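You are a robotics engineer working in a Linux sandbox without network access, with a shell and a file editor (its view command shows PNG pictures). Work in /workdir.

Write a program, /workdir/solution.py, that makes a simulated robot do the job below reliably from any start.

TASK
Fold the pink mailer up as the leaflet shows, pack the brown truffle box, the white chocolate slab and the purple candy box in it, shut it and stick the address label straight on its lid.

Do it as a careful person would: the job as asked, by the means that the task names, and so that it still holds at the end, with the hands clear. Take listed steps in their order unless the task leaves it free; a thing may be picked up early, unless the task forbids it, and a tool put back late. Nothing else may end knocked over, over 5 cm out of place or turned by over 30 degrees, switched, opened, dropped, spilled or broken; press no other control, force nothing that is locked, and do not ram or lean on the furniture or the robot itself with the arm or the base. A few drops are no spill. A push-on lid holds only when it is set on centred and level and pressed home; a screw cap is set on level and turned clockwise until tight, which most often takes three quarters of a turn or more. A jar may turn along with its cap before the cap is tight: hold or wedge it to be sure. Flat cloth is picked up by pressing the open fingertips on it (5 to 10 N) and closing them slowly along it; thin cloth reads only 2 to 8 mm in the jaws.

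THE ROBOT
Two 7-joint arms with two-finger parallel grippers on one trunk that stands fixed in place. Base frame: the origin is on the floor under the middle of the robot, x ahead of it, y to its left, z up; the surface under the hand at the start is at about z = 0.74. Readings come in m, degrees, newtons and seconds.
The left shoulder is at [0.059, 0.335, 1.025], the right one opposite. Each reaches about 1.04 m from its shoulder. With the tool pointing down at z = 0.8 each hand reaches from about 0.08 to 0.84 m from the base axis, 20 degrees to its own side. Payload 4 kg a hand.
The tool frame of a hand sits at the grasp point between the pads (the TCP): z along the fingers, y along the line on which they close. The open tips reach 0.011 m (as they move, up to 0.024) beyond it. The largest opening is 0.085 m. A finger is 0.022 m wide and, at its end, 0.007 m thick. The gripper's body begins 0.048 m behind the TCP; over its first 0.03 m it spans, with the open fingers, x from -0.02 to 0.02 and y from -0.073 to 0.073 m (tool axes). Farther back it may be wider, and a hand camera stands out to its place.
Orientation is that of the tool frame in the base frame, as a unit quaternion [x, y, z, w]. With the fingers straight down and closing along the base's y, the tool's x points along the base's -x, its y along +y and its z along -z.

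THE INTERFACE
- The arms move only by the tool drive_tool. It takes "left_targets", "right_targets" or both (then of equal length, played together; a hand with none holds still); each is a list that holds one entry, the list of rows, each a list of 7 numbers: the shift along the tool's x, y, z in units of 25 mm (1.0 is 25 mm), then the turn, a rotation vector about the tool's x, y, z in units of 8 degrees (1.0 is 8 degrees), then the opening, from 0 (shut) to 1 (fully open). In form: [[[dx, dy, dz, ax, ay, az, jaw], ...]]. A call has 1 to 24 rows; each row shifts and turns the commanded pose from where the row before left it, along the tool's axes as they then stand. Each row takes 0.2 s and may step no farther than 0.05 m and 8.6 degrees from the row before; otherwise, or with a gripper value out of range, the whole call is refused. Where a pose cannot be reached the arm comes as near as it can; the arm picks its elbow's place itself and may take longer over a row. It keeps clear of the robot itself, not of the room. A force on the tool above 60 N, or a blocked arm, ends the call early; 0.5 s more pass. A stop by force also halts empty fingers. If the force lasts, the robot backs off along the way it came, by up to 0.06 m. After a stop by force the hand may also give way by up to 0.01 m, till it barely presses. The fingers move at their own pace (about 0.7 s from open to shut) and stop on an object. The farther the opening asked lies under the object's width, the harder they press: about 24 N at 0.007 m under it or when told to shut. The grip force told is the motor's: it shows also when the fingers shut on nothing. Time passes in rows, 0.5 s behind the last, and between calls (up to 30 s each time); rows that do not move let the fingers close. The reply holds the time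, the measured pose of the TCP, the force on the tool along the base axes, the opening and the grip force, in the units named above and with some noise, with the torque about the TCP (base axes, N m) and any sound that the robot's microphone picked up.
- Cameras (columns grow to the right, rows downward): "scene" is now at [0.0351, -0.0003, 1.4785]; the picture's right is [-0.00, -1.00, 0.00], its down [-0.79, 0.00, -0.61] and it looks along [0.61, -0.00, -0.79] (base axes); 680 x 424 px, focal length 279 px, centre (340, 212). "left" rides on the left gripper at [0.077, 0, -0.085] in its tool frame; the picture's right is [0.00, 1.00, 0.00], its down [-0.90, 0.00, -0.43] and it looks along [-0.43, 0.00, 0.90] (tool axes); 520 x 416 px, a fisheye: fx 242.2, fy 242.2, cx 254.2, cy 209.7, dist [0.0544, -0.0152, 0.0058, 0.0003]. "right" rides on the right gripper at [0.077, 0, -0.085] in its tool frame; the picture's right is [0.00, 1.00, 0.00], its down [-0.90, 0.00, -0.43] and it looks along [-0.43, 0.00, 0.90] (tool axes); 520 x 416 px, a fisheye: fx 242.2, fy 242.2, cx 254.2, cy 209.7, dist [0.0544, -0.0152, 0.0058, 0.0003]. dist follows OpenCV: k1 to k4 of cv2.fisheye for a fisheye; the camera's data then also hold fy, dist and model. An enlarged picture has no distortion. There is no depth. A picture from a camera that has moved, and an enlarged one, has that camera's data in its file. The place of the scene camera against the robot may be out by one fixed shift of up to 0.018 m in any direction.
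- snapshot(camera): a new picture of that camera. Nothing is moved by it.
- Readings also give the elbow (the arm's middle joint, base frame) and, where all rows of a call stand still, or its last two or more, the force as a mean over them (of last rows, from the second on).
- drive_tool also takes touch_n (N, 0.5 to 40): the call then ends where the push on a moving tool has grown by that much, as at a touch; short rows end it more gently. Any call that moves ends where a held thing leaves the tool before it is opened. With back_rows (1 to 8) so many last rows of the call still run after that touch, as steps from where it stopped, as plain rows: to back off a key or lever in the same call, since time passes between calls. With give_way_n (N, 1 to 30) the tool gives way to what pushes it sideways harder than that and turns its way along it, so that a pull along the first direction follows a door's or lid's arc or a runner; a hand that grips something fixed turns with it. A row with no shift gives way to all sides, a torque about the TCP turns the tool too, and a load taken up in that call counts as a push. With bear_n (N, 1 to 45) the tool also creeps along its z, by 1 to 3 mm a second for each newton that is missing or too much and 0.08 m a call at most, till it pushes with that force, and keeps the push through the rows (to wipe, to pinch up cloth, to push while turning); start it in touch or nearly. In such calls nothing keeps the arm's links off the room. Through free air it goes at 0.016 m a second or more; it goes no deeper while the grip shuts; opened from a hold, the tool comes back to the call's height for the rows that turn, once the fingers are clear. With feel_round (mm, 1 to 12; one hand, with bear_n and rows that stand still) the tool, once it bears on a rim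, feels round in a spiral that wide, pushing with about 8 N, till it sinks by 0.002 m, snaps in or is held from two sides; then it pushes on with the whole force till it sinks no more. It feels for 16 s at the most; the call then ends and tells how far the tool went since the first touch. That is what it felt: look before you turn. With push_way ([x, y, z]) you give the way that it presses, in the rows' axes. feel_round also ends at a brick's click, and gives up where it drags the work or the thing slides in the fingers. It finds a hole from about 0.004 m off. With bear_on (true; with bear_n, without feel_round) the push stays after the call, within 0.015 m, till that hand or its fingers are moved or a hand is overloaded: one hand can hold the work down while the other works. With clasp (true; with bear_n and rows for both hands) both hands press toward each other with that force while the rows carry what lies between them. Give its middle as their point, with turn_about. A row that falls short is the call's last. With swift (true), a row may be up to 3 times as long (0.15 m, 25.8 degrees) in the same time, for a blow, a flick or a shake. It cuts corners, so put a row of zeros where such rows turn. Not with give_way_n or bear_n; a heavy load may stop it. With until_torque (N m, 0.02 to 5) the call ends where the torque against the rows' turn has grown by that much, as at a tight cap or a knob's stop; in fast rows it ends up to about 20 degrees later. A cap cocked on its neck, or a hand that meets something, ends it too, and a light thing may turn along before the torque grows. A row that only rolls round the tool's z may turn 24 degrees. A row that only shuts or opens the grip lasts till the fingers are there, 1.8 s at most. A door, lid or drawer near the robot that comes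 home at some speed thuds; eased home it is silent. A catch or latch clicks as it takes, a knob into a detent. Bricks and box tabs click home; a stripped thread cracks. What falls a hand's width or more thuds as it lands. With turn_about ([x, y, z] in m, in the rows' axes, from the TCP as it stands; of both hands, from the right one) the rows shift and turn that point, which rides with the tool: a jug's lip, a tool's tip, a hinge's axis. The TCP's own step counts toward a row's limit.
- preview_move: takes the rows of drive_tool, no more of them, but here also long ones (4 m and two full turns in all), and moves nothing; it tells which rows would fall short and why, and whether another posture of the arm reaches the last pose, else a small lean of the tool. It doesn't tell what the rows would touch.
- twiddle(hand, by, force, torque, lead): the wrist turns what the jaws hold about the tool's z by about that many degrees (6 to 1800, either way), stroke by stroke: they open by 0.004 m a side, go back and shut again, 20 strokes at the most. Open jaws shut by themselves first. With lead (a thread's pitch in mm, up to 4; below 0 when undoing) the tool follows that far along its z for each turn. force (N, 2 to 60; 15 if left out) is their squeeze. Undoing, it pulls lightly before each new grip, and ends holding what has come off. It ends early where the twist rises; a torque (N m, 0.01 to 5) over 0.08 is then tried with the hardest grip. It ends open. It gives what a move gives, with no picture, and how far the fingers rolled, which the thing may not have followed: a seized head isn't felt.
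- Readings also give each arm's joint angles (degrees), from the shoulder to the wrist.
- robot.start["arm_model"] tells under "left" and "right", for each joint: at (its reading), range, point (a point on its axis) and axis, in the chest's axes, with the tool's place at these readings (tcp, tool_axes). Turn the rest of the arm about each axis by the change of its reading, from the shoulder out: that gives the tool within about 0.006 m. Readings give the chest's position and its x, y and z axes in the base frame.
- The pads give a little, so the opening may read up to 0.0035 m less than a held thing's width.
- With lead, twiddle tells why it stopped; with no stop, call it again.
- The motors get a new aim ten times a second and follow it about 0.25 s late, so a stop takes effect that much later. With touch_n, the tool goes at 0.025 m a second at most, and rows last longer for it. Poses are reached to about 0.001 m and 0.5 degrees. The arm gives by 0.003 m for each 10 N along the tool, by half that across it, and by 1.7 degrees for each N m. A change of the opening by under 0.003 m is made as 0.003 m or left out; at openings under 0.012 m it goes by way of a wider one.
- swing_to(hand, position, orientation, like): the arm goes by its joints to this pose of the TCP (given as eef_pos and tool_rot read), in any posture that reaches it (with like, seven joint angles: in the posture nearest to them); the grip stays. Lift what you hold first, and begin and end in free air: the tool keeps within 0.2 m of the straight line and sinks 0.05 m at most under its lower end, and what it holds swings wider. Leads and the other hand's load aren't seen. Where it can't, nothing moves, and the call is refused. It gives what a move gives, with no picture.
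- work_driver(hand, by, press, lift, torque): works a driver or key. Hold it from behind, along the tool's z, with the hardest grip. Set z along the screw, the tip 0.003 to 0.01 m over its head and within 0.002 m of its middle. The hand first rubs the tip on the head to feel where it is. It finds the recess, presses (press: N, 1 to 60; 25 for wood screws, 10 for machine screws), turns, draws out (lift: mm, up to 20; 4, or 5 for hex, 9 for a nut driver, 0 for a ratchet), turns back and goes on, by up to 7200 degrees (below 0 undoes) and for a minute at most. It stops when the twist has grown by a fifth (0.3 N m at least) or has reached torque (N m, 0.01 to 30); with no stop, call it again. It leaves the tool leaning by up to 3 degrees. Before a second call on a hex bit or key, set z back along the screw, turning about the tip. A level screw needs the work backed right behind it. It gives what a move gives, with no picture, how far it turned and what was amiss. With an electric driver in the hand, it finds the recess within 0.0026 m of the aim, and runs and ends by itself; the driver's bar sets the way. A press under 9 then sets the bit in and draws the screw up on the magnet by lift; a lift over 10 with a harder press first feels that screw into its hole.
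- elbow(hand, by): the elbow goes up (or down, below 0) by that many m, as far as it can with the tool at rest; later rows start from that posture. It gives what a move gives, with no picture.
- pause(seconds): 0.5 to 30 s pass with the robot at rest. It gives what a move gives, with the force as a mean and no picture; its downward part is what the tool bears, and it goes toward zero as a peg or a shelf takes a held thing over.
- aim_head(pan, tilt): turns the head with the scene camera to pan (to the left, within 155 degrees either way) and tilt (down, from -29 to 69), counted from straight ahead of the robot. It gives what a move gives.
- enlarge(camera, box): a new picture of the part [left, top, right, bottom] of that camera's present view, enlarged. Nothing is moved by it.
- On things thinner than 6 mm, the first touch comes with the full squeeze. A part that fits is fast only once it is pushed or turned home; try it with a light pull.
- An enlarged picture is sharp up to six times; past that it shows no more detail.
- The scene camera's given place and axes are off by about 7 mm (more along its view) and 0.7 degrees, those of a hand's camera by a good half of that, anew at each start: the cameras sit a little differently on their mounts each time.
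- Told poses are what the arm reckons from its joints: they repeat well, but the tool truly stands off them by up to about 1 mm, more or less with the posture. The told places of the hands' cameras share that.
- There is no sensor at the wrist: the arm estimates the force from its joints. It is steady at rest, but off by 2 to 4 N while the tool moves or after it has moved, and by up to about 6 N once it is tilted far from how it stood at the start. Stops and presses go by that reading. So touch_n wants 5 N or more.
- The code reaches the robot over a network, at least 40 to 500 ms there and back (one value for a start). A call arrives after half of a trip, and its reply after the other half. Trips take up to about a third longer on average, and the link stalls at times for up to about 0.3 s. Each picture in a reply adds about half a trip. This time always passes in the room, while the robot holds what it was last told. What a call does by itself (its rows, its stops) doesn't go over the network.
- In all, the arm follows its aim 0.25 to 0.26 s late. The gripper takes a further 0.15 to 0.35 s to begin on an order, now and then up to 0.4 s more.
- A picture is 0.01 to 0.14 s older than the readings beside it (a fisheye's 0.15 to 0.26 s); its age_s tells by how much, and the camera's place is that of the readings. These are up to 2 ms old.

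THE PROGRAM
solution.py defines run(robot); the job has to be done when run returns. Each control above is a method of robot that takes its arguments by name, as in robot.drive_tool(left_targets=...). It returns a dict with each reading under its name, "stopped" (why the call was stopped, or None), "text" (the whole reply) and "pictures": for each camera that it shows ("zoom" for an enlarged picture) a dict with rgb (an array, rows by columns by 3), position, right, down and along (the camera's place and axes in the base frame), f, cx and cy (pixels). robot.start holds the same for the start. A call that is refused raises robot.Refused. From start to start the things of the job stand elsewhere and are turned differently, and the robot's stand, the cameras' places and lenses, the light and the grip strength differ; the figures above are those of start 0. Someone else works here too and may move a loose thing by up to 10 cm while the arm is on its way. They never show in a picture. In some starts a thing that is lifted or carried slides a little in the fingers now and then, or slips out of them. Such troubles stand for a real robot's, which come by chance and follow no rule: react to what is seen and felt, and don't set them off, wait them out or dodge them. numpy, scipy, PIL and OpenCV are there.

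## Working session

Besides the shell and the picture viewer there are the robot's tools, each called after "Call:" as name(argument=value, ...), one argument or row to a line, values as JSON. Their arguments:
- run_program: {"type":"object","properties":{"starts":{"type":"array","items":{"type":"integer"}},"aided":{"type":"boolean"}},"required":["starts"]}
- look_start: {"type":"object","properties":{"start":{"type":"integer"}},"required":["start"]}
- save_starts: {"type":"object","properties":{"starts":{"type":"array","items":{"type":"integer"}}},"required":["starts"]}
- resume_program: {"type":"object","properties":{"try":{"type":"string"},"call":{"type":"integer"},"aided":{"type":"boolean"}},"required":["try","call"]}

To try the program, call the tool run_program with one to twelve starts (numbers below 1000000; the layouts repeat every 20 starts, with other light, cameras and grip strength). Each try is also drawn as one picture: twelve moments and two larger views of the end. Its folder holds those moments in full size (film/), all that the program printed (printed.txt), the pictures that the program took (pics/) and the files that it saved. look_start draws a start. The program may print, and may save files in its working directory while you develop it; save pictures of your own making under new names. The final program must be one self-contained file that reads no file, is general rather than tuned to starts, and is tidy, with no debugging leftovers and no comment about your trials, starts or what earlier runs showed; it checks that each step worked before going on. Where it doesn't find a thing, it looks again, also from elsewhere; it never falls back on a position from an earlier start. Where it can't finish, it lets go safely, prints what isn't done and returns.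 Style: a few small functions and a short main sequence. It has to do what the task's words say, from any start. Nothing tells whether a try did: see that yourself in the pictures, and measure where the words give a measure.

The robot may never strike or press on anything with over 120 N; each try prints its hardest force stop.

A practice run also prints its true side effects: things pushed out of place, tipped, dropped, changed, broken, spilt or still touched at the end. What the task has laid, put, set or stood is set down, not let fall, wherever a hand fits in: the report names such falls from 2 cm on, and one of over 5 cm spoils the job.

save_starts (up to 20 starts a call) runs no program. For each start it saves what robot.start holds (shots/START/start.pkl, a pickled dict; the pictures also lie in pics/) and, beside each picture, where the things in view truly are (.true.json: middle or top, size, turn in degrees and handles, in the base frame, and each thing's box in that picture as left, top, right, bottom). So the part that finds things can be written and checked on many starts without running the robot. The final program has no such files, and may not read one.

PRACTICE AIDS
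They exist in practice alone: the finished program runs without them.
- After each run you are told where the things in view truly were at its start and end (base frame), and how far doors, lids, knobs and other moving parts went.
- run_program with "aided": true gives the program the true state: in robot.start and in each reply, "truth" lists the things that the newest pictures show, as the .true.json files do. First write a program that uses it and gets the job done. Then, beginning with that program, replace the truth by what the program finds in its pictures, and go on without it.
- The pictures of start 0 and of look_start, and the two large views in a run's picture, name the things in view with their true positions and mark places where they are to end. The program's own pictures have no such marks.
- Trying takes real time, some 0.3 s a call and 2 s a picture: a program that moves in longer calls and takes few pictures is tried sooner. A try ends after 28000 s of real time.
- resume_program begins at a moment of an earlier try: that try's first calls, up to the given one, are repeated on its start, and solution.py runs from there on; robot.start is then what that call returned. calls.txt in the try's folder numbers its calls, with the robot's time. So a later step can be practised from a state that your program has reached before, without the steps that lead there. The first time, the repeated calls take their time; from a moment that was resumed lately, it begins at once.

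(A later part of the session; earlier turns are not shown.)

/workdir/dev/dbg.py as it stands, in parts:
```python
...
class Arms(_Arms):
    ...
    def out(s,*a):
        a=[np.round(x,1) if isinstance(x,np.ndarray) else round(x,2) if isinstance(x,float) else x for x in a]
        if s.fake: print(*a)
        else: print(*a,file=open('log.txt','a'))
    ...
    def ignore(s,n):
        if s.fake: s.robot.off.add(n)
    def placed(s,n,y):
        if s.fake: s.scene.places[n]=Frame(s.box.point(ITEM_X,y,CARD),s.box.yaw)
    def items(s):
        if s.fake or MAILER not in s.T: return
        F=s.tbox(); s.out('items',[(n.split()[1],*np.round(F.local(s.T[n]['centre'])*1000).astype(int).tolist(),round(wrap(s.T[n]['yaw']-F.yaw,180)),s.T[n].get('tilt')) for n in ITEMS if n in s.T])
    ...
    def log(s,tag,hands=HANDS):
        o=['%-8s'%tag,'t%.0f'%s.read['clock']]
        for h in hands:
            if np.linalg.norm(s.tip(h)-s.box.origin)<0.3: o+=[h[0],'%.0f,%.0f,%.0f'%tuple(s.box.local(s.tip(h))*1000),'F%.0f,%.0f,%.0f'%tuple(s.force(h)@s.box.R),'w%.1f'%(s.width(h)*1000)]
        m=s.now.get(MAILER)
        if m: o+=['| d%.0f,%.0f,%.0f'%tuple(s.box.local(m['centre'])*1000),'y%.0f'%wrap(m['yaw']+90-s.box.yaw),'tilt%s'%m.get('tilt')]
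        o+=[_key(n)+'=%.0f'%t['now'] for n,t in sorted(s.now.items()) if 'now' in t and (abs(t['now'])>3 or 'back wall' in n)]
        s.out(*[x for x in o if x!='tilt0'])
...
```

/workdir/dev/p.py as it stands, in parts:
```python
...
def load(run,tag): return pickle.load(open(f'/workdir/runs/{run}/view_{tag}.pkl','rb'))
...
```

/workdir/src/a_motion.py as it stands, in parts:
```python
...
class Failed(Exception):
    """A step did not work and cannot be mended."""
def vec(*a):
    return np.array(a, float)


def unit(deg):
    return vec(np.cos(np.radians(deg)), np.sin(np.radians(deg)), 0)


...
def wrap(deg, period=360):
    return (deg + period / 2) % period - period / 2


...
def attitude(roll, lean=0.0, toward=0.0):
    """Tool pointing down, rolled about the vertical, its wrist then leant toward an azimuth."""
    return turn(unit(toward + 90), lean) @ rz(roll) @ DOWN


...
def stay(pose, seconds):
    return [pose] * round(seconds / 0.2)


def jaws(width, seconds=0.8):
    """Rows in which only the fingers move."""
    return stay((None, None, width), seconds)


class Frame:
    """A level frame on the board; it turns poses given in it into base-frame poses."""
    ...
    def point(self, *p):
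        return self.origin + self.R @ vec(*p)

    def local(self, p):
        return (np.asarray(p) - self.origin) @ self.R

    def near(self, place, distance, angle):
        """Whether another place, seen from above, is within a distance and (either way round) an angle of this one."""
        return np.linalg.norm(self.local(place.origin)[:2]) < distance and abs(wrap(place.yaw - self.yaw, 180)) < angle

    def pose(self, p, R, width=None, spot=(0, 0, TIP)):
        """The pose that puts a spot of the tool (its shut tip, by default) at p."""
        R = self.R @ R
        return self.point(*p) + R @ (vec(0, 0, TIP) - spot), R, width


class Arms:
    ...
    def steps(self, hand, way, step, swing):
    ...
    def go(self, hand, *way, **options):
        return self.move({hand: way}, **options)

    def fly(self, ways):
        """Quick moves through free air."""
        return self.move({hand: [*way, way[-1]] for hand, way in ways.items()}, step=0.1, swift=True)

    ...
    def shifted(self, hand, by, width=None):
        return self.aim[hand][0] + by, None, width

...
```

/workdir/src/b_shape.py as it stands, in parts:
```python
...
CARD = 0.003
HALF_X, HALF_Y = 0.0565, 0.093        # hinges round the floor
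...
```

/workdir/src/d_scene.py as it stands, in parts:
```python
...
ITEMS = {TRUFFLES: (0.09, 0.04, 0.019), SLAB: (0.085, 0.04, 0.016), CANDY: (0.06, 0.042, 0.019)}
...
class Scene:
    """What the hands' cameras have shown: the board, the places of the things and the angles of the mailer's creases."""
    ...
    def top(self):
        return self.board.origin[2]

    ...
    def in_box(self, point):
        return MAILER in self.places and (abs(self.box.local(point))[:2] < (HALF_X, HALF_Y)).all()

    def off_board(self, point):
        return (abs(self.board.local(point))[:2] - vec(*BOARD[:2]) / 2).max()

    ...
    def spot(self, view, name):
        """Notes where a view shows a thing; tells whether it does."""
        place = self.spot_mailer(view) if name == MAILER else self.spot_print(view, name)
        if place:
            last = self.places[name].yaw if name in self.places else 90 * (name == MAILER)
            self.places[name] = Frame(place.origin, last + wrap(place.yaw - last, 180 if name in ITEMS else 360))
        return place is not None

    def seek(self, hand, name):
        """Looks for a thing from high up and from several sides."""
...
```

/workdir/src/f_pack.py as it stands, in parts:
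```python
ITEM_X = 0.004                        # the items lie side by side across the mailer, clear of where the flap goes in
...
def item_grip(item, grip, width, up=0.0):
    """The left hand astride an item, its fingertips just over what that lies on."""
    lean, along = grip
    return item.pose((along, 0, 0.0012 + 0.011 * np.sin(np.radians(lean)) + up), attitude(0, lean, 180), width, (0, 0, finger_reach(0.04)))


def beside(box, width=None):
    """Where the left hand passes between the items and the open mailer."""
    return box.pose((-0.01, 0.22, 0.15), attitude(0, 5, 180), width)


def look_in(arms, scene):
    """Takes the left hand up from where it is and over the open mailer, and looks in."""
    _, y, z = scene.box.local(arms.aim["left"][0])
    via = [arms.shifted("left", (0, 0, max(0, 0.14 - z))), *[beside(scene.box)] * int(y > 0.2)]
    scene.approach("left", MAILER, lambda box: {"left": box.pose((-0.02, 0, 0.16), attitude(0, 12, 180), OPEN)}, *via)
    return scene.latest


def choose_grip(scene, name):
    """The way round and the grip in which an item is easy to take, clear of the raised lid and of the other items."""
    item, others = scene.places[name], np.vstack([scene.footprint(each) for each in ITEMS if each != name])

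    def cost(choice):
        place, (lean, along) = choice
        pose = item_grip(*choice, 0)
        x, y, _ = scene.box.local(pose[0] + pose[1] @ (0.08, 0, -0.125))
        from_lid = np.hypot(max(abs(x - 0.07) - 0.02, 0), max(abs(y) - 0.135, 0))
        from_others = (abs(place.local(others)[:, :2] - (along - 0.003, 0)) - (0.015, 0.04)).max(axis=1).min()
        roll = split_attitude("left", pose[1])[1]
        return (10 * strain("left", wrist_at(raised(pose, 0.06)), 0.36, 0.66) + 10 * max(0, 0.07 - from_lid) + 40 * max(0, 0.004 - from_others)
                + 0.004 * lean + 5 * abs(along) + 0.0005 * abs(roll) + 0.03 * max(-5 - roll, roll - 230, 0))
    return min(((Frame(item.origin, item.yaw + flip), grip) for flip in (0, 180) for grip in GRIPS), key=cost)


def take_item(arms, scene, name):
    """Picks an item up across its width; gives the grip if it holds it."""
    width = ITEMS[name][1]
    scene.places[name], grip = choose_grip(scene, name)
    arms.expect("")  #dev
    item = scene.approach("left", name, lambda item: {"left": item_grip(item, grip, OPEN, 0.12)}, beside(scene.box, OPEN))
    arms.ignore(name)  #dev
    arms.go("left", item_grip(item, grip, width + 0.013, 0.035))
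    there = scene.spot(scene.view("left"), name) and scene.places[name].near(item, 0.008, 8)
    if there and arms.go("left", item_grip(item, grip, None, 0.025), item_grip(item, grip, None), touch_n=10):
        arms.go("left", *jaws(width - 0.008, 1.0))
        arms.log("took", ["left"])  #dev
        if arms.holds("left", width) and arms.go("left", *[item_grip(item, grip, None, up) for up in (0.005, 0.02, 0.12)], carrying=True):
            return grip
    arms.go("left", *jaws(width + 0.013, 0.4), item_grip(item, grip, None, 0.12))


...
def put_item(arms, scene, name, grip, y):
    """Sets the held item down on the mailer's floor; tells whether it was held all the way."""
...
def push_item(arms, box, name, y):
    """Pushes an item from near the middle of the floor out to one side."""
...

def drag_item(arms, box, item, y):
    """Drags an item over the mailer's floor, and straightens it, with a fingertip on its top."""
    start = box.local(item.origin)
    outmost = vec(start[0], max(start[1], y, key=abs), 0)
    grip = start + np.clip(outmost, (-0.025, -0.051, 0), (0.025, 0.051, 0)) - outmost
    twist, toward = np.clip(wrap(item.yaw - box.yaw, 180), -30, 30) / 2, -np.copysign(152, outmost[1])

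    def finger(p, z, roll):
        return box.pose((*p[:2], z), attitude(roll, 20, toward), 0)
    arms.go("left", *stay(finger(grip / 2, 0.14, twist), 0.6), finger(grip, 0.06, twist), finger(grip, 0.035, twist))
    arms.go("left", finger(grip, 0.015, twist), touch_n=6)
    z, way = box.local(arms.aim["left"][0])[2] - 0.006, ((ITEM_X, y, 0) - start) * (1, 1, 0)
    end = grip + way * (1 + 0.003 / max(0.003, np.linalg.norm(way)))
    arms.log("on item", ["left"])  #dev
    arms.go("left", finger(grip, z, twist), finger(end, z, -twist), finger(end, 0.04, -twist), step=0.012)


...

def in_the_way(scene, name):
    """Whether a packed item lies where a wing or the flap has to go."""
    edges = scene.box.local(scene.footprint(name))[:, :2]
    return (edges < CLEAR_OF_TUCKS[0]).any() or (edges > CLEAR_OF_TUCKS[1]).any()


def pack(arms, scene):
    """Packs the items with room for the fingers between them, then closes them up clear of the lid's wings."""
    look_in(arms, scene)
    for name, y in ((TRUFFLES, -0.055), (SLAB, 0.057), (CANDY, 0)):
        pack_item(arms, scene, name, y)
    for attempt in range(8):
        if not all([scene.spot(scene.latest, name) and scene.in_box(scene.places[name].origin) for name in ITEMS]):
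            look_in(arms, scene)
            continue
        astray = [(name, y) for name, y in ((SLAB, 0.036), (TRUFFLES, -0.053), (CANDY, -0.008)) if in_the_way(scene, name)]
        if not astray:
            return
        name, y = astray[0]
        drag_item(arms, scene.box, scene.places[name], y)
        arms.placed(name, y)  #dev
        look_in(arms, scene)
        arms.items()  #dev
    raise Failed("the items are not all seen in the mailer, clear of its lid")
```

```bash
cd /workdir && cat dev/dbg.py | cut -c1-260; cat dev/aim.py mk.sh; sed -n '160,182p' runs/050_start28/calls.txt | cut -c1-150
```

```text
# ---------------- development helpers (truth) ----------------
import pickle, time, traceback
ZB=0.748; RESUME=None; FALLBACK=False
_Arms,_Scene=Arms,Scene
def _proj(c,P):
    d=np.asarray(P,float)-c['position']; z=d@c['along']
    return np.stack([c['cx']+c['f']*(d@c['right'])/z,c['cy']+c['f']*(d@c['down'])/z],-1)
def _key(n): return ''.join(w[0] for w in n.split()[2:]).upper()
class Arms(_Arms):
    def __init__(s,robot):
        s.T={}; s.now={}; s.fake=type(robot).__name__=='Fake'; s.ang={}; s.scene=None; s.calls=0; s.tr(robot.start); super().__init__(robot)
        if RESUME and not s.fake:
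            for h,(p,q,w) in RESUME['aim'].items(): s.aim[h]=(vec(*p),Rotation.from_quat(q).as_matrix(),w)
    @property
    def box(s): return s.scene.places.get(MAILER,HOME)
    def force(s,h): return vec(*s.read[h+'_contact_force'])
    def holds(s,h,t): return s.fake or super().holds(h,t)
    def move(s,ways,step=0.04,carrying=False,**o):
        r=super().move(ways,step,carrying,**o)
        if s.fake and o.get('touch_n')==7: s.read['left_eef_pos']=s.robot.lift(ZB+CARD-s.tip('left')[2]); s.aim['left']=(s.tip('left'),*s.aim['left'][1:]); return False
        return r
    def note(s,r):
        super().note(r); s.tr(r); s.calls+=1
        if s.fake: return r
        st=dict(clock=round(s.read['clock'],1),aim={h:(p.round(5).tolist(),Rotation.from_matrix(R).as_quat().round(6).tolist(),float(w)) for h,(p,R,w) in s.aim.items()})
        if s.scene: st.update(places={n:(f.origin.round(5).tolist(),float(f.yaw)) for n,f in s.scene.places.items()},board=s.scene.board.origin.tolist(),folds=dict(s.scene.folds),mounts={h:m.tolist() for h,m in s.scene.mounts.items()})
        open('aims.txt','a').write(repr(st)+'\n')
        open('joints.txt','a').write('%.1f %s %s\n'%(s.read['clock'],np.round(s.read['left_joint angles']).astype(int).tolist(),np.round(s.read['right_joint angles']).astype(int).tolist()))
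        notes=[l for l in r['text'].split('\n') if l and not l.startswith(('stops so far','clock','left_','right_','chest','head','left joints','right joints'))]
        if notes and not r.get('pictures'): s.out('NOTE t%.0f'%s.read['clock'],' | '.join(notes)[:200].replace('; the commanded pose is now the measured one',''), *[np.round(s.read[h+'_joint angles']).tolist() for h in HANDS if h+' hand out' in r['text']])
        return r
    def out(s,*a):
        a=[np.round(x,1) if isinstance(x,np.ndarray) else round(x,2) if isinstance(x,float) else x for x in a]
        if s.fake: print(*a)
        else: print(*a,file=open('log.txt','a'))
    def tr(s,r):
        s.now={t['name']:t for t in r.get('truth',[])}; s.T.update(s.now)
    def tbox(s): m=s.T[MAILER]; return Frame((*m['centre'][:2],ZB),s.box.yaw+wrap(m['yaw']+90-s.box.yaw))
    def see(s,at=(0.03,0,0.05),r=0.2):
        if s.fake: return
        P=s.box.point(*at); c=s.robot.start['pictures']['scene'] if 'scene' in s.robot.start.get('pictures',{}) else s.robot.snapshot(camera='scene')['pictures']['scene']
        u=_proj(c,P); k=r*c['f']/((P-c['position'])@c['along'])
        s.tr(s.robot.enlarge(camera='scene',box=[int(u[0]-k),int(u[1]-k*.7),int(u[0]+k),int(u[1]+k*.7)]))
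    def ignore(s,n):
        if s.fake: s.robot.off.add(n)
    def placed(s,n,y):
        if s.fake: s.scene.places[n]=Frame(s.box.point(ITEM_X,y,CARD),s.box.yaw)
    def items(s):
        if s.fake or MAILER not in s.T: return
        F=s.tbox(); s.out('items',[(n.split()[1],*np.round(F.local(s.T[n]['centre'])*1000).astype(int).tolist(),round(wrap(s.T[n]['yaw']-F.yaw,180)),s.T[n].get('tilt')) for n in ITEMS if n in s.T])
    def label(s,tag,F):
        if s.fake or LABEL not in s.T: return
        t=s.T[LABEL]; s.out('  label',tag,'t%.0f'%s.read['clock'],F.local(t['centre'])*1000,'yaw',float(wrap(t['yaw']+90-F.yaw)),'tilt',t.get('tilt'),LABEL in s.now,'R',F.local(s.tip('right'))*1000,np.round(s.force('right')),'w%.1f'%(s.width('right')*1000),'L'
    def log(s,tag,hands=HANDS):
        o=['%-8s'%tag,'t%.0f'%s.read['clock']]
        for h in hands:
            if np.linalg.norm(s.tip(h)-s.box.origin)<0.3: o+=[h[0],'%.0f,%.0f,%.0f'%tuple(s.box.local(s.tip(h))*1000),'F%.0f,%.0f,%.0f'%tuple(s.force(h)@s.box.R),'w%.1f'%(s.width(h)*1000)]
        m=s.now.get(MAILER)
        if m: o+=['| d%.0f,%.0f,%.0f'%tuple(s.box.local(m['centre'])*1000),'y%.0f'%wrap(m['yaw']+90-s.box.yaw),'tilt%s'%m.get('tilt')]
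        o+=[_key(n)+'=%.0f'%t['now'] for n,t in sorted(s.now.items()) if 'now' in t and (abs(t['now'])>3 or 'back wall' in n)]
        s.out(*[x for x in o if x!='tilt0'])
    def expect(s,skip='',**ang):
        s.ang={**s.ang,**ang}; s.skip=skip
        if s.fake: s.robot.expect(s.box,s.ang,skip.split())
    def expect_none(s,places,shape):
        s.out('way',[(*np.round(p.origin[:2],3).tolist(),round(p.yaw)) for p in places[::max(1,len(places)-1)]])
        if s.fake: s.robot.pan={}; s.robot.slide(places,shape)
    def sweep(s,angles,hand):
        if s.fake:
            for b in angles: s.expect('TF L BW' if b>200 else '',BW=b,L=0); s.robot.check('sweep%d'%b,[hand])
            s.expect('TF L BW LLW RLW LBE RBE')
_find_board,_label_over_lid=find_board,label_over_lid
class _NoView:
    def remount(s,m): pass
class Scene(_Scene):
    def __init__(s,arms):
        global find_board,label_over_lid,true_grip
        super().__init__(arms); arms.scene=s; s.n=0; s.share=0
        if arms.fake:
            find_board=lambda v,z: Frame((*arms.T['parcel board']['centre'][:2],z),0)
            true_grip=lambda a,v,n,g: g
            label_over_lid=lambda v,box,*a: Frame(box.point(*LABEL_SPOT),box.yaw)
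        elif RESUME and 'places' in RESUME:
            s.places={n:Frame(*f) for n,f in RESUME['places'].items()}; s.board=Frame(RESUME['board'],0); s.folds=RESUME['folds']; s.mounts={h:vec(*m) for h,m in RESUME['mounts'].items()}
    def view(s,hand):
        a=s.arms
        if a.fake: a.robot.snapshot(camera=hand); s.latest=_NoView(); return s.latest
        v=super().view(hand); s.n+=1; v.tag='%02d%s'%(s.n,hand[0])
        pickle.dump(dict(pic=v.pic,T=dict(a.T),now=a.now,hand=hand,folds=dict(s.folds),mount=s.mounts[hand].copy(),board=s.board.origin,clock=a.read['clock'],
                         where=[f.name for f in traceback.extract_stack()[-7:-1]],places={n:(f.origin,f.yaw) for n,f in s.places.items()},read={k:x for k,x in a.read.items() if k not in('pictures','truth')}),open(f'view_{v.tag}.pkl','wb'))
        return v
    def truth(s,name):
        t=s.arms.T.get(name)
        if not t: return None
        z=s.top if name==MAILER else t['centre'][2]-t['size'][2]/2; yaw=t['yaw']+90*(name not in ITEMS)
        last=s.places[name].yaw if name in s.places else 90*(name==MAILER)
        return Frame((*t['centre'][:2],z),last+wrap(yaw-last,360 if name==MAILER else 180))
    def calibrate(s,hand,views):
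        if s.arms.fake: return True
        ok=super().calibrate(hand,views); t=s.truth(MAILER)
        if t: s.arms.out('  calibrated',t.local(s.box.origin)*1000,float(s.box.yaw-t.yaw))
        return ok
    def spot(s,view,name):
        a=s.arms
        if a.fake:
            if name not in s.places or name==LABEL: s.places[name]=s.truth(name)
            s.angles={k:v[0] for k,v in s.folds.items()}; return True
        before=s.places.get(name); t0=time.process_time(); ok=super().spot(view,name); t=s.truth(name); o=['  see',view.tag,name.split()[1],'%.2f'%s.share if name==MAILER else '%.3f'%s.share,'%.1fs'%(time.process_time()-t0)]
        if not ok: o+=['MISSED']
        if t:
            e=lambda f:'%.1f,%.1f,%.1f'%(*t.local(f.origin)[:2]*1000,wrap(f.yaw-t.yaw,180))
            if ok: o+=['err',e(s.places[name])]
            if before: o+=['was',e(before)]
            if ok and name==MAILER: o+=['%s=%.0f'%(k,v) for k,v in s.angles.items() if k in('front','back','lid') and s.folds[k][1]>1]
            if name not in a.now: o+=['(stale)']
            if FALLBACK and ok and name in a.now and np.linalg.norm(t.local(s.places[name].origin)[:2])>.007 and s.mounts['right'].any(): s.places[name]=t; o+=['FELL BACK']
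        a.out(*o); return ok
import sys,glob
# python3 dev/aim.py <run> <call>  -> appends the program's state at that call to solution.py
d=sorted(glob.glob('runs/'+sys.argv[1]+'*'))[-1]
t=[float(l.split()[1]) for l in open(d+'/calls.txt') if l.split()[0]==sys.argv[2]][0]
A=[eval(l.replace('np.float64','')) for l in open(d+'/aims.txt')]
i=max(i for i,x in enumerate(A) if x['clock']<=t+0.06); st=dict(A[min(i+1,len(A)-1)],aim=A[i]['aim'])
open('solution.py','a').write('\nRESUME=%r\n'%st); print(t,A[i]['clock'])
#!/bin/bash
# dev build: sources + truth logging (+ extra files); "./mk.sh final" strips all of it
cd /workdir
if [ "$1" = final ]; then cat src/[a-i]_*.py | grep -v '#dev$' > solution.py; else cat src/[a-i]_*.py dev/dbg.py "$@" > solution.py; fi
python3 -c "import ast;ast.parse(open('solution.py').read())"
160 360.9 s snapshot
161 363.6 s drive_tool
162 365.8 s drive_tool
163 367.4 s drive_tool
164 367.5 s snapshot
165 370.4 s drive_tool
166 370.5 s snapshot
167 373.2 s drive_tool
168 373.4 s snapshot
169 375.4 s drive_tool
170 375.6 s snapshot
171 378.4 s drive_tool
172 380.1 s drive_tool
173 381.7 s drive_tool
174 381.9 s snapshot
175 384.6 s drive_tool
176 384.8 s snapshot
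177 387.4 s drive_tool
178 387.5 s snapshot
179 389.7 s drive_tool
180 390.0 s snapshot
181 392.6 s drive_tool
182 394.4 s drive_tool
```

```bash
cd /workdir && python3 - <<'E'
p='src/f_pack.py'
s=open(p).read()
old=s[s.index("def drag_item("):s.index("def in_the_way(")]
new='''def drag(arms, box, grip, way, lean, toward, twist=0.0):
    """Slides an item along a way, and turns it, with a fingertip on a point of its top."""
    def finger(p, z, roll):
        return box.pose((*p[:2], z), attitude(roll, lean, toward), 0)
    arms.go("left", *stay(finger(grip + 0.02 * unit(toward), 0.14, -twist / 2), 0.6), finger(grip, 0.06, -twist / 2))
    arms.go("left", finger(grip, 0.045, -twist / 2), finger(grip, 0.012, -twist / 2), touch_n=6)
    z = box.local(arms.aim["left"][0])[2] - 0.006
    end = grip + way * (1 + 0.003 / max(0.003, np.linalg.norm(way)))
    arms.log("on item", ["left"])  #dev
    arms.go("left", finger(grip, z, -twist / 2), finger(end, z, twist / 2), finger(end, z + 0.025, twist / 2), step=0.012)


def shift_item(arms, scene, name, y):
    """Drags a packed item to a place across the mailer's floor, straightens it, and looks in again."""
    box, item = scene.box, scene.places[name]
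    start = box.local(item.origin) * (1, 1, 0)
    outmost = vec(start[0], max(start[1], y, key=abs), 0)
    grip = start + np.clip(outmost, (-0.025, -0.051, 0), (0.025, 0.051, 0)) - outmost
    drag(arms, box, grip, (ITEM_X, y, 0) - start, 20, -np.copysign(152, outmost[1]), np.clip(wrap(box.yaw - item.yaw, 180), -30, 30))
    arms.placed(name, y)  #dev
    scene.spot(look_in(arms, scene), name)
    arms.items()  #dev


def draw_clear(arms, scene, name):
    """Drags an item that lies too near the mailer or another item out into the open."""
    item, box = scene.places[name], scene.box

    def cost(way):
        crowded = [sum(crowding(scene, name, item.origin + t * way)) for t in (0.25, 0.5, 1)]
        return np.linalg.norm(way) + np.dot((3, 3, 8), crowded) + 8 * max(0, scene.off_board(item.origin + way) + 0.05) - 0.3 * way[1]
    way = min((far * unit(toward) for far in (0.03, 0.06, 0.09, 0.12) for toward in range(0, 360, 20)), key=cost)
    arms.out("draw clear", way * 1000)  #dev
    arms.fly({"left": [beside(box, 0)]})
    drag(arms, box, box.local(item.origin), way @ box.R, 30, 110)
    scene.places[name] = Frame(item.origin + way, item.yaw)
    arms.go("left", arms.shifted("left", (0, 0, 0.1)))


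def pack_item(arms, scene, name, y):
    """Brings an item into the mailer, and to a place across its floor."""
    for attempt in range(6):
        if attempt and any(crowding(scene, name, scene.places[name].origin)):
            draw_clear(arms, scene, name)
        grip = take_item(arms, scene, name)
        if grip and put_item(arms, scene, name, grip, 0.018 * np.sign(y)) and y:
            push_item(arms, scene.box, name, y)
        arms.placed(name, y)  #dev
        if not scene.spot(look_in(arms, scene), name):
            scene.seek("left", name)
        arms.items()  #dev
        if scene.in_box(scene.places[name].origin):
            break
    else:
        raise Failed(f"the {name} cannot be got into the mailer")
    for attempt in range(4):
        if not scene.places[name].near(Frame(scene.box.point(ITEM_X, y, 0), scene.box.yaw), 0.009, 10):
            shift_item(arms, scene, name, y)


'''
s=s.replace(old,new)
s=s.replace('''        name, y = astray[0]
        drag_item(arms, scene.box, scene.places[name], y)
        arms.placed(name, y)  #dev
        look_in(arms, scene)
        arms.items()  #dev
''','''        shift_item(arms, scene, *astray[0])
''')
s=s.replace('''def choose_grip(''','''def crowding(scene, name, point):
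    """By how much an item at a point lies too near for the open hand: to the mailer with its wings, and to another item."""
    x, y, _ = scene.box.local(point)
    from_mailer = min(np.hypot(max(abs(x) - HALF_X, 0), max(abs(y) - HALF_Y, 0)), np.hypot(x - HALF_X, max(abs(y) - 0.135, 0)))
    from_items = min(np.linalg.norm(scene.places[each].origin - point) for each in ITEMS if each != name)
    return max(0, 0.07 - from_mailer), max(0, 0.085 - from_items)


def choose_grip(''')
s=s.replace('''    arms.ignore(name)  #dev
    arms.go("left", item_grip(item, grip, width + 0.013, 0.035))''','''    if crowding(scene, name, item.origin)[0]:
        return None
    arms.ignore(name)  #dev
    arms.go("left", item_grip(item, grip, width + 0.013, 0.035))''')
open(p,'w').write(s)
E
cat > /tmp/cr.py <<'E'
import pickle,glob
for f in sorted(glob.glob('/workdir/src/[a-i]_*.py')): exec(open(f).read())
for r in sorted(glob.glob('/workdir/runs/04[89]_*')+glob.glob('/workdir/runs/050_*')):
    o=[]
    for f in sorted(glob.glob(r+'/view_*l.pkl')):
        d=pickle.load(open(f,'rb'))
        if d['where'][-2]=='take_item' or d['where'][-3]=='take_item' and d['where'][-2]=='approach':
            sc=Scene(None); sc.places={n:Frame(*p) for n,p in d['places'].items()}
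            for n in ITEMS:
                if not sc.in_box(sc.places[n].origin):
                    x,y,_=sc.box.local(sc.places[n].origin)
                    fm=min(np.hypot(max(abs(x) - HALF_X, 0), max(abs(y) - HALF_Y, 0)), np.hypot(x - HALF_X, max(abs(y) - 0.135, 0)))
                    fi=min(np.linalg.norm(sc.places[e].origin - sc.places[n].origin) for e in ITEMS if e != n)
                    o.append((fm,fi))
    if o: print(r[-12:],(np.min(o,0)*1000).round())
E
python3 /tmp/cr.py | paste - - - -
```

```text
/048_start11 [165. 148.]	/048_start14 [164. 140.]	/048_start17 [153. 111.]	/048_start19 [141. 125.]
s/048_start2 [196. 138.]	s/048_start3 [201. 103.]	s/048_start5 [137. 121.]	s/048_start9 [180. 110.]
/049_start10 [188. 117.]	/049_start12 [173. 116.]	/049_start13 [185. 101.]	/049_start15 [160. 108.]
/049_start16 [173.  99.]	/049_start18 [90. 71.]	s/049_start4 [138. 116.]	s/049_start6 [202.  85.]
s/049_start7 [173.  93.]	s/049_start8 [169. 102.]	/050_start21 [160. 129.]	/050_start22 [210. 143.]
/050_start24 [198. 116.]	/050_start26 [202. 117.]	/050_start27 [148.  93.]	/050_start28 [24. 72.]
/050_start30 [169. 117.]	/050_start33 [183. 101.]	/050_start37 [161. 111.]	/050_start38 [168.  71.]
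```

```bash
cd /workdir && cat > dev/drop.py <<'E'

# practice only: lets go of items on the way over the wall, to exercise the recovery
_put=put_item; DROPPED=set()
def put_item(arms,scene,name,grip,y):
    if name in DROPPED or arms.fake: return _put(arms,scene,name,grip,y)
    DROPPED.add(name); rng=np.random.default_rng(int(arms.read['clock']*1000)); box=scene.box
    if not arms.go("left", beside(box), carrying=True): return False
    spot=Frame(box.point(ITEM_X,y,CARD),box.yaw)
    plan=arms.steps('left',[box.pose((-0.02,0.1,0.13),attitude(0,grip[0],180)),item_grip(spot,grip,None,0.09)],0.04,7.5)
    k=int(rng.integers(1,len(plan)-1)); arms.out('LET GO',name,k,len(plan))
    arms.go('left',*[(p,R,w if i<k else 0.06) for i,(p,R,w) in enumerate(plan)],*jaws(0.06),carrying=True)
    return False
E
cp -r src old/src_1200; ./mk.sh && python3 dev/fake.py 8 | tail -12 | cut -c1-200; ./mk.sh dev/drop.py
```

```text
time [418]
take_edge:703/lift_edge:678 | left low 1 ALL
fold_side:980/fold_ears:889 | left link-LLW 2 ALL
shift_item:1134/drag:1125 | left link-LWT 2 ALL
shift_item:1134/drag:1125 | left link-LIW 1 ALL
shut:1320/press_lid:1299 | left knuckle-LOW 0 ALL
shut:1320/press_lid:1299 | left knuckle-LWT 0 ALL
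fetch_label:1363/take_label:1343 | right tip-label feeder 8 ALL
stick_label:1390 | right tip-RLW 1 ALL
stick_label:1390 | right tip-RWT 2 ALL
stick_label:1390 | right tip-RIW 2 ALL
stick_label:1390 | right tip-ROW 2 ALL
```

Call:
run_program(
  starts=[40,43,45,49,51,52,54,55,56,59],
  aided=true,
)

```text
start 40: the program ran to its end; ended at 486 s after 222 calls; force stops 0; side effects: post bark was dropped, not set down; post truffle was dropped, not set down; brown truffle box was let fall 9 cm into its place; white chocolate slab was let fall 13 cm into its place; picture: runs/051_start40/film.png
truly, at the start (base frame, m): pink mailer middle [0.515, -0.07, 0.749], turned -90.0 degrees; brown truffle box middle [0.516, 0.278, 0.757], turned -104.0 degrees; pink mailer inside top [0.519, -0.07, 0.751], turned -90.0 degrees; white chocolate slab middle [0.74, 0.191, 0.756], turned -23.0 degrees; purple candy box middle [0.744, 0.277, 0.757], turned 39.0 degrees; address label middle [0.563, -0.39, 0.824], turned -90.0 degrees; pink mailer right front ear middle [0.428, -0.185, 0.749], turned to -0.0 degrees (shut 90.0, open 0.0); pink mailer front wall middle [0.427, -0.07, 0.749], turned to 0.0 degrees (shut 90.0, open 0.0); pink mailer right outer wall middle [0.515, -0.195, 0.749], turned to 0.0 degrees (shut 90.0, open 0.0); pink mailer right wall top middle [0.515, -0.23, 0.749], turned to -0.0 degrees (shut 90.0, open 0.0); pink mailer right inner wall middle [0.515, -0.264, 0.749], turned to -0.0 degrees (shut 90.0, open 0.0); pink mailer right back ear middle [0.602, -0.185, 0.749], turned to 0.0 degrees (shut 90.0, open 0.0); pink mailer back wall middle [0.603, -0.07, 0.749], turned to -0.0 degrees (shut 90.0, open 0.0); pink mailer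 left front ear middle [0.428, 0.045, 0.749], turned to -0.0 degrees (shut 90.0, open 0.0); pink mailer left inner wall middle [0.515, 0.124, 0.749], turned to -0.0 degrees (shut 90.0, open 0.0); parcel board middle [0.61, -0.07, 0.744], turned -90.0 degrees
truly, at the end (base frame, m): pink mailer middle [0.473, -0.067, 0.749], turned -90.0 degrees; brown truffle box middle [0.479, -0.111, 0.76], turned -149.0 degrees; pink mailer inside top [0.477, -0.067, 0.751], turned -90.0 degrees; white chocolate slab middle [0.453, 0.048, 0.756], turned 0.0 degrees; purple candy box middle [0.745, 0.277, 0.757], turned 39.0 degrees; address label middle [0.564, -0.39, 0.823], turned -90.0 degrees; label feeder middle [0.622, -0.39, 0.785], turned -90.0 degrees; pink mailer right lid wing middle [0.53, -0.172, 0.868], turned to 0.2 degrees (shut 90.0, open 0.0); pink mailer right wall top middle [0.473, -0.157, 0.812], turned to 91.6 degrees (shut 90.0, open 0.0); pink mailer tuck flap middle [0.523, -0.067, 0.95], turned to 11.8 degrees (shut 90.0, open 0.0); pink mailer right outer wall middle [0.473, -0.161, 0.781], turned to 89.6 degrees (shut 90.0, open 0.0); pink mailer right inner wall middle [0.473, -0.153, 0.781], turned to 87.8 degrees (shut 90.0, open 0.0); pink mailer lid middle [0.529, -0.066, 0.867], turned to -0.1 degrees (shut 90.0, open 0.0); red checked napkin middle [0.793, 0.463, 0.76], its own corners [[0.688, 0.486, 0.741], [0.743, 0.412, 0.741], [0.754, 0.383, 0.741], [0.905, 0.533, 0.741]], 26% lying open; pink mailer left lid wing middle [0.528, 0.039, 0.868], turned to 0.2 degrees (shut 90.0, open 0.0); pink mailer back wall middle [0.529, -0.066, 0.781], turned to 90.1 degrees (shut 90.0, open 0.0)
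truly, parts that move: pink mailer right front ear turns from 90 (shut) to 0 (open) degrees: -0 at the start, -0 to 156.1 on the way, 89.5 at the end; pink mailer front wall turns from 90 (shut) to 0 (open) degrees: 0 at the start, 0 to 89.7 on the way, 89.6 at the end; pink mailer right outer wall turns from 90 (shut) to 0 (open) degrees: 0 at the start, 0 to 90.1 on the way, 89.6 at the end; pink mailer right wall top turns from 90 (shut) to 0 (open) degrees: -0 at the start, -0 to 98.6 on the way, 91.6 at the end; pink mailer right inner wall turns from 90 (shut) to 0 (open) degrees: -0 at the start, -0 to 109 on the way, 87.8 at the end; pink mailer right back ear turns from 90 (shut) to 0 (open) degrees: 0 at the start, -37.8 to 171.7 on the way, 89.5 at the end; pink mailer back wall turns from 90 (shut) to 0 (open) degrees: -0 at the start, -0.1 to 162.2 on the way, 90.1 at the end; pink mailer left front ear turns from 90 (shut) to 0 (open) degrees: -0 at the start, -0 to 160.3 on the way, 89.5 at the end
Stopped: the white chocolate slab cannot be got into the mailer. Not done: pack it, shut it, stick the label on.

start 43: the program ran to its end; ended at 387 s after 188 calls; force stops 0; side effects: post bark was dropped, not set down; white chocolate slab was let fall 12 cm into its place; picture: runs/051_start43/film.png
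truly, at the start (base frame, m): pink mailer middle [0.415, -0.12, 0.749], turned -90.0 degrees; brown truffle box middle [0.339, 0.172, 0.757], turned 94.0 degrees; pink mailer inside top [0.419, -0.12, 0.751], turned -90.0 degrees; white chocolate slab middle [0.629, 0.175, 0.756], turned 21.0 degrees; purple candy box middle [0.425, 0.246, 0.757], turned 91.0 degrees; address label middle [0.463, -0.44, 0.824], turned -90.0 degrees; pink mailer right back ear middle [0.502, -0.235, 0.749], turned to 0.0 degrees (shut 90.0, open 0.0); pink mailer right outer wall middle [0.415, -0.245, 0.749], turned to 0.0 degrees (shut 90.0, open 0.0); pink mailer right lid wing middle [0.59, -0.225, 0.749], turned to 0.0 degrees (shut 90.0, open 0.0); pink mailer right wall top middle [0.415, -0.28, 0.749], turned to -0.0 degrees (shut 90.0, open 0.0); pink mailer back wall middle [0.503, -0.12, 0.749], turned to -0.0 degrees (shut 90.0, open 0.0); parcel board middle [0.51, -0.12, 0.744], turned -90.0 degrees; pink mailer right inner wall middle [0.415, -0.314, 0.749], turned to -0.0 degrees (shut 90.0, open 0.0); pink mailer lid middle [0.59, -0.12, 0.749], turned to 0.0 degrees (shut 90.0, open 0.0); label feeder middle [0.521, -0.44, 0.785], turned -90.0 degrees; pink mailer right front ear middle [0.328, -0.235, 0.749], turned to -0.0 degrees (shut 90.0, open 0.0)
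truly, at the end (base frame, m): pink mailer middle [0.471, -0.132, 0.749], turned -90.0 degrees; brown truffle box middle [0.479, -0.19, 0.76], turned 0.0 degrees; pink mailer inside top [0.475, -0.132, 0.751], turned -90.0 degrees; white chocolate slab middle [0.455, 0.018, 0.756], turned 1.0 degrees; purple candy box middle [0.425, 0.246, 0.757], turned 91.0 degrees; address label middle [0.463, -0.44, 0.823], turned -90.0 degrees; pink mailer right lid wing middle [0.528, -0.237, 0.868], turned to 0.0 degrees (shut 90.0, open 0.0); label feeder middle [0.521, -0.44, 0.785], turned -90.0 degrees; pink mailer tuck flap middle [0.522, -0.132, 0.949], turned to 14.9 degrees (shut 90.0, open 0.0); pink mailer right wall top middle [0.471, -0.222, 0.812], turned to 92.8 degrees (shut 90.0, open 0.0); pink mailer right outer wall middle [0.471, -0.225, 0.781], turned to 89.6 degrees (shut 90.0, open 0.0); pink mailer right inner wall middle [0.471, -0.218, 0.781], turned to 86.6 degrees (shut 90.0, open 0.0); pink mailer lid middle [0.528, -0.132, 0.867], turned to -0.3 degrees (shut 90.0, open 0.0); red checked napkin middle [0.693, 0.413, 0.76], its own corners [[0.588, 0.437, 0.741], [0.643, 0.362, 0.741], [0.654, 0.334, 0.741], [0.804, 0.483, 0.741]], 26% lying open; pink mailer back wall middle [0.528, -0.132, 0.781], turned to 89.8 degrees (shut 90.0, open 0.0); pink mailer front wall middle [0.414, -0.132, 0.781], turned to 89.7 degrees (shut 90.0, open 0.0)
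truly, parts that move: pink mailer right back ear turns from 90 (shut) to 0 (open) degrees: 0 at the start, -38.7 to 172 on the way, 89.5 at the end; pink mailer right outer wall turns from 90 (shut) to 0 (open) degrees: 0 at the start, -0.1 to 90.2 on the way, 89.6 at the end; pink mailer right lid wing turns from 90 (shut) to 0 (open) degrees: 0 at the start, 0 to 0 on the way, 0 at the end; pink mailer right wall top turns from 90 (shut) to 0 (open) degrees: -0 at the start, -0 to 98.6 on the way, 92.8 at the end; pink mailer back wall turns from 90 (shut) to 0 (open) degrees: -0 at the start, -0 to 162.5 on the way, 89.8 at the end; pink mailer right inner wall turns from 90 (shut) to 0 (open) degrees: -0 at the start, -0 to 109.1 on the way, 86.6 at the end; pink mailer lid turns from 90 (shut) to 0 (open) degrees: 0 at the start, -0.9 to 6.1 on the way, -0.3 at the end; pink mailer right front ear turns from 90 (shut) to 0 (open) degrees: -0 at the start, -0 to 157 on the way, 89.5 at the end
Stopped: the white chocolate slab cannot be got into the mailer. Not done: pack it, shut it, stick the label on.

start 45: the program ran to its end; ended at 497 s after 205 calls; force stops 0; side effects: post bark was dropped, not set down; white chocolate slab was let fall 13 cm into its place; picture: runs/051_start45/film.png
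truly, at the start (base frame, m): pink mailer middle [0.444, -0.004, 0.749], turned -55.0 degrees; brown truffle box middle [0.341, 0.3, 0.757], turned 160.0 degrees; pink mailer inside top [0.447, -0.002, 0.751], turned -55.0 degrees; white chocolate slab middle [0.49, 0.341, 0.756], turned 120.0 degrees; purple candy box middle [0.613, 0.343, 0.757], turned 141.0 degrees; address label middle [0.463, -0.34, 0.824], turned -90.0 degrees; pink mailer left lid wing middle [0.526, 0.183, 0.749], turned to 0.0 degrees (shut 90.0, open 0.0); pink mailer left back ear middle [0.448, 0.14, 0.749], turned to 0.0 degrees (shut 90.0, open 0.0); pink mailer right front ear middle [0.44, -0.148, 0.749], turned to -0.0 degrees (shut 90.0, open 0.0); pink mailer right outer wall middle [0.516, -0.106, 0.749], turned to 0.0 degrees (shut 90.0, open 0.0); pink mailer front wall middle [0.372, -0.055, 0.749], turned to 0.0 degrees (shut 90.0, open 0.0); pink mailer right wall top middle [0.536, -0.134, 0.749], turned to -0.0 degrees (shut 90.0, open 0.0); pink mailer left inner wall middle [0.332, 0.154, 0.749], turned to -0.0 degrees (shut 90.0, open 0.0); parcel board middle [0.51, -0.02, 0.744], turned -90.0 degrees; pink mailer left wall top middle [0.352, 0.126, 0.749], turned to -0.0 degrees (shut 90.0, open 0.0); pink mailer right inner wall middle [0.556, -0.162, 0.749], turned to -0.0 degrees (shut 90.0, open 0.0)
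truly, at the end (base frame, m): pink mailer middle [0.474, -0.017, 0.749], turned -93.0 degrees; brown truffle box middle [0.476, -0.066, 0.76], turned 0.0 degrees; pink mailer inside top [0.478, -0.018, 0.751], turned -93.0 degrees; white chocolate slab middle [0.449, 0.118, 0.756], turned 0.0 degrees; purple candy box middle [0.614, 0.343, 0.757], turned 141.0 degrees; address label middle [0.464, -0.34, 0.823], turned -90.0 degrees; label feeder middle [0.522, -0.34, 0.785], turned -90.0 degrees; pink mailer right lid wing middle [0.526, -0.126, 0.868], turned to 0.1 degrees (shut 90.0, open 0.0); red checked napkin middle [0.693, 0.513, 0.76], its own corners [[0.588, 0.536, 0.741], [0.643, 0.462, 0.741], [0.654, 0.433, 0.741], [0.805, 0.583, 0.741]], 26% lying open; pink t-shirt middle [0.666, -0.579, 0.772], its own corners (two of the hem, then the upper outer ends) [[0.67, -0.658, 0.741], [0.662, -0.586, 0.741], [0.764, -0.53, 0.741], [0.589, -0.634, 0.741]], the middle of its top edge [0.688, -0.495, 0.745], 20% lying open; pink mailer left lid wing middle [0.537, 0.085, 0.868], turned to 0.1 degrees (shut 90.0, open 0.0); pink mailer right wall top middle [0.47, -0.108, 0.812], turned to 91.8 degrees (shut 90.0, open 0.0); pink mailer right outer wall middle [0.469, -0.111, 0.781], turned to 89.6 degrees (shut 90.0, open 0.0); pink mailer tuck flap middle [0.527, -0.02, 0.95], turned to 11.2 degrees (shut 90.0, open 0.0); pink mailer right inner wall middle [0.47, -0.104, 0.781], turned to 87.5 degrees (shut 90.0, open 0.0); pink mailer left wall top middle [0.479, 0.073, 0.812], turned to 92.7 degrees (shut 90.0, open 0.0)
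truly, parts that move: pink mailer left lid wing turns from 90 (shut) to 0 (open) degrees: 0 at the start, 0 to 0.1 on the way, 0.1 at the end; pink mailer left back ear turns from 90 (shut) to 0 (open) degrees: 0 at the start, -78.3 to 168.1 on the way, 89.5 at the end; pink mailer right front ear turns from 90 (shut) to 0 (open) degrees: -0 at the start, -0 to 160 on the way, 89.5 at the end; pink mailer right outer wall turns from 90 (shut) to 0 (open) degrees: 0 at the start, -0.2 to 90.4 on the way, 89.6 at the end; pink mailer front wall turns from 90 (shut) to 0 (open) degrees: 0 at the start, 0 to 89.4 on the way, 89.4 at the end; pink mailer right wall top turns from 90 (shut) to 0 (open) degrees: -0 at the start, -0 to 99 on the way, 91.8 at the end; pink mailer left inner wall turns from 90 (shut) to 0 (open) degrees: -0 at the start, -0 to 107.8 on the way, 86.6 at the end; pink mailer left wall top turns from 90 (shut) to 0 (open) degrees: -0 at the start, -0.1 to 99.2 on the way, 92.7 at the end
Stopped: the white chocolate slab cannot be got into the mailer. Not done: pack it, shut it, stick the label on.

start 49: the program ran to its end; ended at 472 s after 207 calls; force stops 0; side effects: post bark was dropped, not set down; white chocolate slab was let fall 13 cm into its place; picture: runs/051_start49/film.png
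truly, at the start (base frame, m): pink mailer middle [0.549, -0.051, 0.749], turned 0.0 degrees; brown truffle box middle [0.639, 0.343, 0.757], turned 98.0 degrees; pink mailer inside top [0.549, -0.047, 0.751], turned 0.0 degrees; white chocolate slab middle [0.476, 0.308, 0.756], turned -105.0 degrees; purple candy box middle [0.374, 0.26, 0.757], turned 17.0 degrees; address label middle [0.513, -0.34, 0.824], turned -90.0 degrees; pink mailer tuck flap middle [0.547, 0.206, 0.749], turned to 0.0 degrees (shut 90.0, open 0.0); pink mailer front wall middle [0.55, -0.138, 0.749], turned to 0.0 degrees (shut 90.0, open 0.0); pink mailer lid middle [0.548, 0.124, 0.749], turned to 0.0 degrees (shut 90.0, open 0.0); pink mailer left lid wing middle [0.443, 0.123, 0.749], turned to 0.0 degrees (shut 90.0, open 0.0); pink mailer left front ear middle [0.435, -0.138, 0.749], turned to -0.0 degrees (shut 90.0, open 0.0); label feeder middle [0.571, -0.34, 0.785], turned -90.0 degrees; pink mailer left outer wall middle [0.424, -0.052, 0.749], turned to -0.0 degrees (shut 90.0, open 0.0); pink mailer right front ear middle [0.665, -0.137, 0.749], turned to -0.0 degrees (shut 90.0, open 0.0); parcel board middle [0.56, -0.02, 0.744], turned -90.0 degrees; pink mailer right lid wing middle [0.653, 0.125, 0.749], turned to 0.0 degrees (shut 90.0, open 0.0)
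truly, at the end (base frame, m): pink mailer middle [0.474, -0.025, 0.749], turned -91.0 degrees; brown truffle box middle [0.478, -0.078, 0.76], turned 8.0 degrees; pink mailer inside top [0.478, -0.025, 0.751], turned -91.0 degrees; white chocolate slab middle [0.451, 0.101, 0.756], turned -175.0 degrees; purple candy box middle [0.374, 0.26, 0.757], turned 17.0 degrees; address label middle [0.513, -0.34, 0.823], turned -90.0 degrees; label feeder middle [0.571, -0.34, 0.785], turned -90.0 degrees; pink mailer right lid wing middle [0.53, -0.132, 0.868], turned to 0.1 degrees (shut 90.0, open 0.0); pink mailer left lid wing middle [0.535, 0.079, 0.868], turned to 0.1 degrees (shut 90.0, open 0.0); pink mailer right wall top middle [0.472, -0.115, 0.812], turned to 90.7 degrees (shut 90.0, open 0.0); red checked napkin middle [0.743, 0.513, 0.76], its own corners [[0.638, 0.537, 0.741], [0.693, 0.462, 0.741], [0.704, 0.434, 0.741], [0.854, 0.583, 0.741]], 26% lying open; pink t-shirt middle [0.716, -0.579, 0.772], its own corners (two of the hem, then the upper outer ends) [[0.721, -0.658, 0.741], [0.712, -0.586, 0.741], [0.814, -0.529, 0.741], [0.639, -0.633, 0.741]], the middle of its top edge [0.738, -0.495, 0.745], 20% lying open; pink mailer right outer wall middle [0.472, -0.119, 0.781], turned to 89.6 degrees (shut 90.0, open 0.0); pink mailer right back ear middle [0.503, -0.116, 0.78], turned to 89.5 degrees (shut 90.0, open 0.0); pink mailer tuck flap middle [0.529, -0.027, 0.95], turned to 11.8 degrees (shut 90.0, open 0.0); pink mailer right inner wall middle [0.472, -0.112, 0.781], turned to 88.6 degrees (shut 90.0, open 0.0)
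truly, parts that move: pink mailer tuck flap turns from 90 (shut) to 0 (open) degrees: 0 at the start, 0 to 44.8 on the way, 11.8 at the end; pink mailer front wall turns from 90 (shut) to 0 (open) degrees: 0 at the start, 0 to 90 on the way, 89.6 at the end; pink mailer lid turns from 90 (shut) to 0 (open) degrees: 0 at the start, -1.1 to 6 on the way, -1.1 at the end; pink mailer left lid wing turns from 90 (shut) to 0 (open) degrees: 0 at the start, 0 to 0.2 on the way, 0.1 at the end; pink mailer left front ear turns from 90 (shut) to 0 (open) degrees: -0 at the start, -0 to 157.9 on the way, 89.5 at the end; pink mailer left outer wall turns from 90 (shut) to 0 (open) degrees: -0 at the start, -4.4 to 90.3 on the way, 89.6 at the end; pink mailer right front ear turns from 90 (shut) to 0 (open) degrees: -0 at the start, -0 to 156.8 on the way, 89.5 at the end; pink mailer right lid wing turns from 90 (shut) to 0 (open) degrees: 0 at the start, 0 to 0.2 on the way, 0.1 at the end
Stopped: the white chocolate slab cannot be got into the mailer. Not done: pack it, shut it, stick the label on.

start 51: the program ran to its end; ended at 446 s after 210 calls; force stops 0; side effects: post bark was dropped, not set down; post candy was dropped, not set down; white chocolate slab was let fall 11 cm into its place; purple candy box was let fall 13 cm into its place; picture: runs/051_start51/film.png
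truly, at the start (base frame, m): pink mailer middle [0.426, -0.143, 0.749], turned -50.0 degrees; brown truffle box middle [0.445, 0.264, 0.757], turned 51.0 degrees; pink mailer inside top [0.429, -0.14, 0.751], turned -50.0 degrees; white chocolate slab middle [0.294, 0.257, 0.756], turned -83.0 degrees; purple candy box middle [0.598, 0.162, 0.757], turned 147.0 degrees; address label middle [0.413, -0.44, 0.824], turned -90.0 degrees; pink mailer left lid wing middle [0.493, 0.05, 0.749], turned to 0.0 degrees (shut 90.0, open 0.0); pink mailer right outer wall middle [0.506, -0.239, 0.749], turned to 0.0 degrees (shut 90.0, open 0.0); pink mailer right wall top middle [0.528, -0.266, 0.749], turned to -0.0 degrees (shut 90.0, open 0.0); pink mailer right front ear middle [0.433, -0.287, 0.749], turned to -0.0 degrees (shut 90.0, open 0.0); pink mailer right inner wall middle [0.55, -0.292, 0.749], turned to -0.0 degrees (shut 90.0, open 0.0); label feeder middle [0.471, -0.44, 0.785], turned -90.0 degrees; pink mailer right back ear middle [0.566, -0.176, 0.749], turned to 0.0 degrees (shut 90.0, open 0.0); pink mailer tuck flap middle [0.624, 0.022, 0.749], turned to 0.0 degrees (shut 90.0, open 0.0); pink mailer left back ear middle [0.419, 0.001, 0.749], turned to 0.0 degrees (shut 90.0, open 0.0); pink mailer front wall middle [0.359, -0.199, 0.749], turned to 0.0 degrees (shut 90.0, open 0.0)
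truly, at the end (base frame, m): pink mailer middle [0.47, -0.126, 0.749], turned -90.0 degrees; brown truffle box middle [0.477, -0.183, 0.76], turned -1.0 degrees; pink mailer inside top [0.474, -0.126, 0.751], turned -90.0 degrees; white chocolate slab middle [0.476, -0.069, 0.759], turned 179.0 degrees; purple candy box middle [0.46, 0.019, 0.757], turned 1.0 degrees; address label middle [0.414, -0.44, 0.823], turned -90.0 degrees; pink mailer right lid wing middle [0.528, -0.231, 0.868], turned to 0.1 degrees (shut 90.0, open 0.0); label feeder middle [0.472, -0.44, 0.785], turned -90.0 degrees; pink mailer tuck flap middle [0.521, -0.126, 0.949], turned to 15.8 degrees (shut 90.0, open 0.0); pink mailer right wall top middle [0.47, -0.216, 0.812], turned to 92.7 degrees (shut 90.0, open 0.0); red checked napkin middle [0.643, 0.413, 0.76], its own corners [[0.538, 0.437, 0.741], [0.593, 0.362, 0.741], [0.604, 0.334, 0.741], [0.754, 0.483, 0.741]], 26% lying open; pink mailer right outer wall middle [0.47, -0.219, 0.781], turned to 89.6 degrees (shut 90.0, open 0.0); pink mailer right inner wall middle [0.47, -0.212, 0.781], turned to 86.6 degrees (shut 90.0, open 0.0); pink mailer lid middle [0.528, -0.126, 0.867], turned to 0.0 degrees (shut 90.0, open 0.0); pink mailer back wall middle [0.527, -0.126, 0.781], turned to 89.4 degrees (shut 90.0, open 0.0); pink mailer front wall middle [0.413, -0.126, 0.781], turned to 89.5 degrees (shut 90.0, open 0.0)
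truly, parts that move: pink mailer left lid wing turns from 90 (shut) to 0 (open) degrees: 0 at the start, 0 to 0.1 on the way, 0.1 at the end; pink mailer right outer wall turns from 90 (shut) to 0 (open) degrees: 0 at the start, -0.1 to 90.4 on the way, 89.6 at the end; pink mailer right wall top turns from 90 (shut) to 0 (open) degrees: -0 at the start, -0 to 99 on the way, 92.7 at the end; pink mailer right front ear turns from 90 (shut) to 0 (open) degrees: -0 at the start, -0 to 157.7 on the way, 89.5 at the end; pink mailer right inner wall turns from 90 (shut) to 0 (open) degrees: -0 at the start, -0 to 109.2 on the way, 86.6 at the end; pink mailer right back ear turns from 90 (shut) to 0 (open) degrees: 0 at the start, -39.2 to 172 on the way, 89.5 at the end; pink mailer tuck flap turns from 90 (shut) to 0 (open) degrees: 0 at the start, 0 to 44.1 on the way, 15.8 at the end; pink mailer left back ear turns from 90 (shut) to 0 (open) degrees: 0 at the start, -78 to 166.1 on the way, 89.5 at the end
Stopped: the purple candy box cannot be got into the mailer. Not done: pack it, shut it, stick the label on.

start 52: the program ran to its end; ended at 405 s after 171 calls; force stops 0; side effects: post truffle was dropped, not set down; brown truffle box was let fall 14 cm into its place; picture: runs/051_start52/film.png
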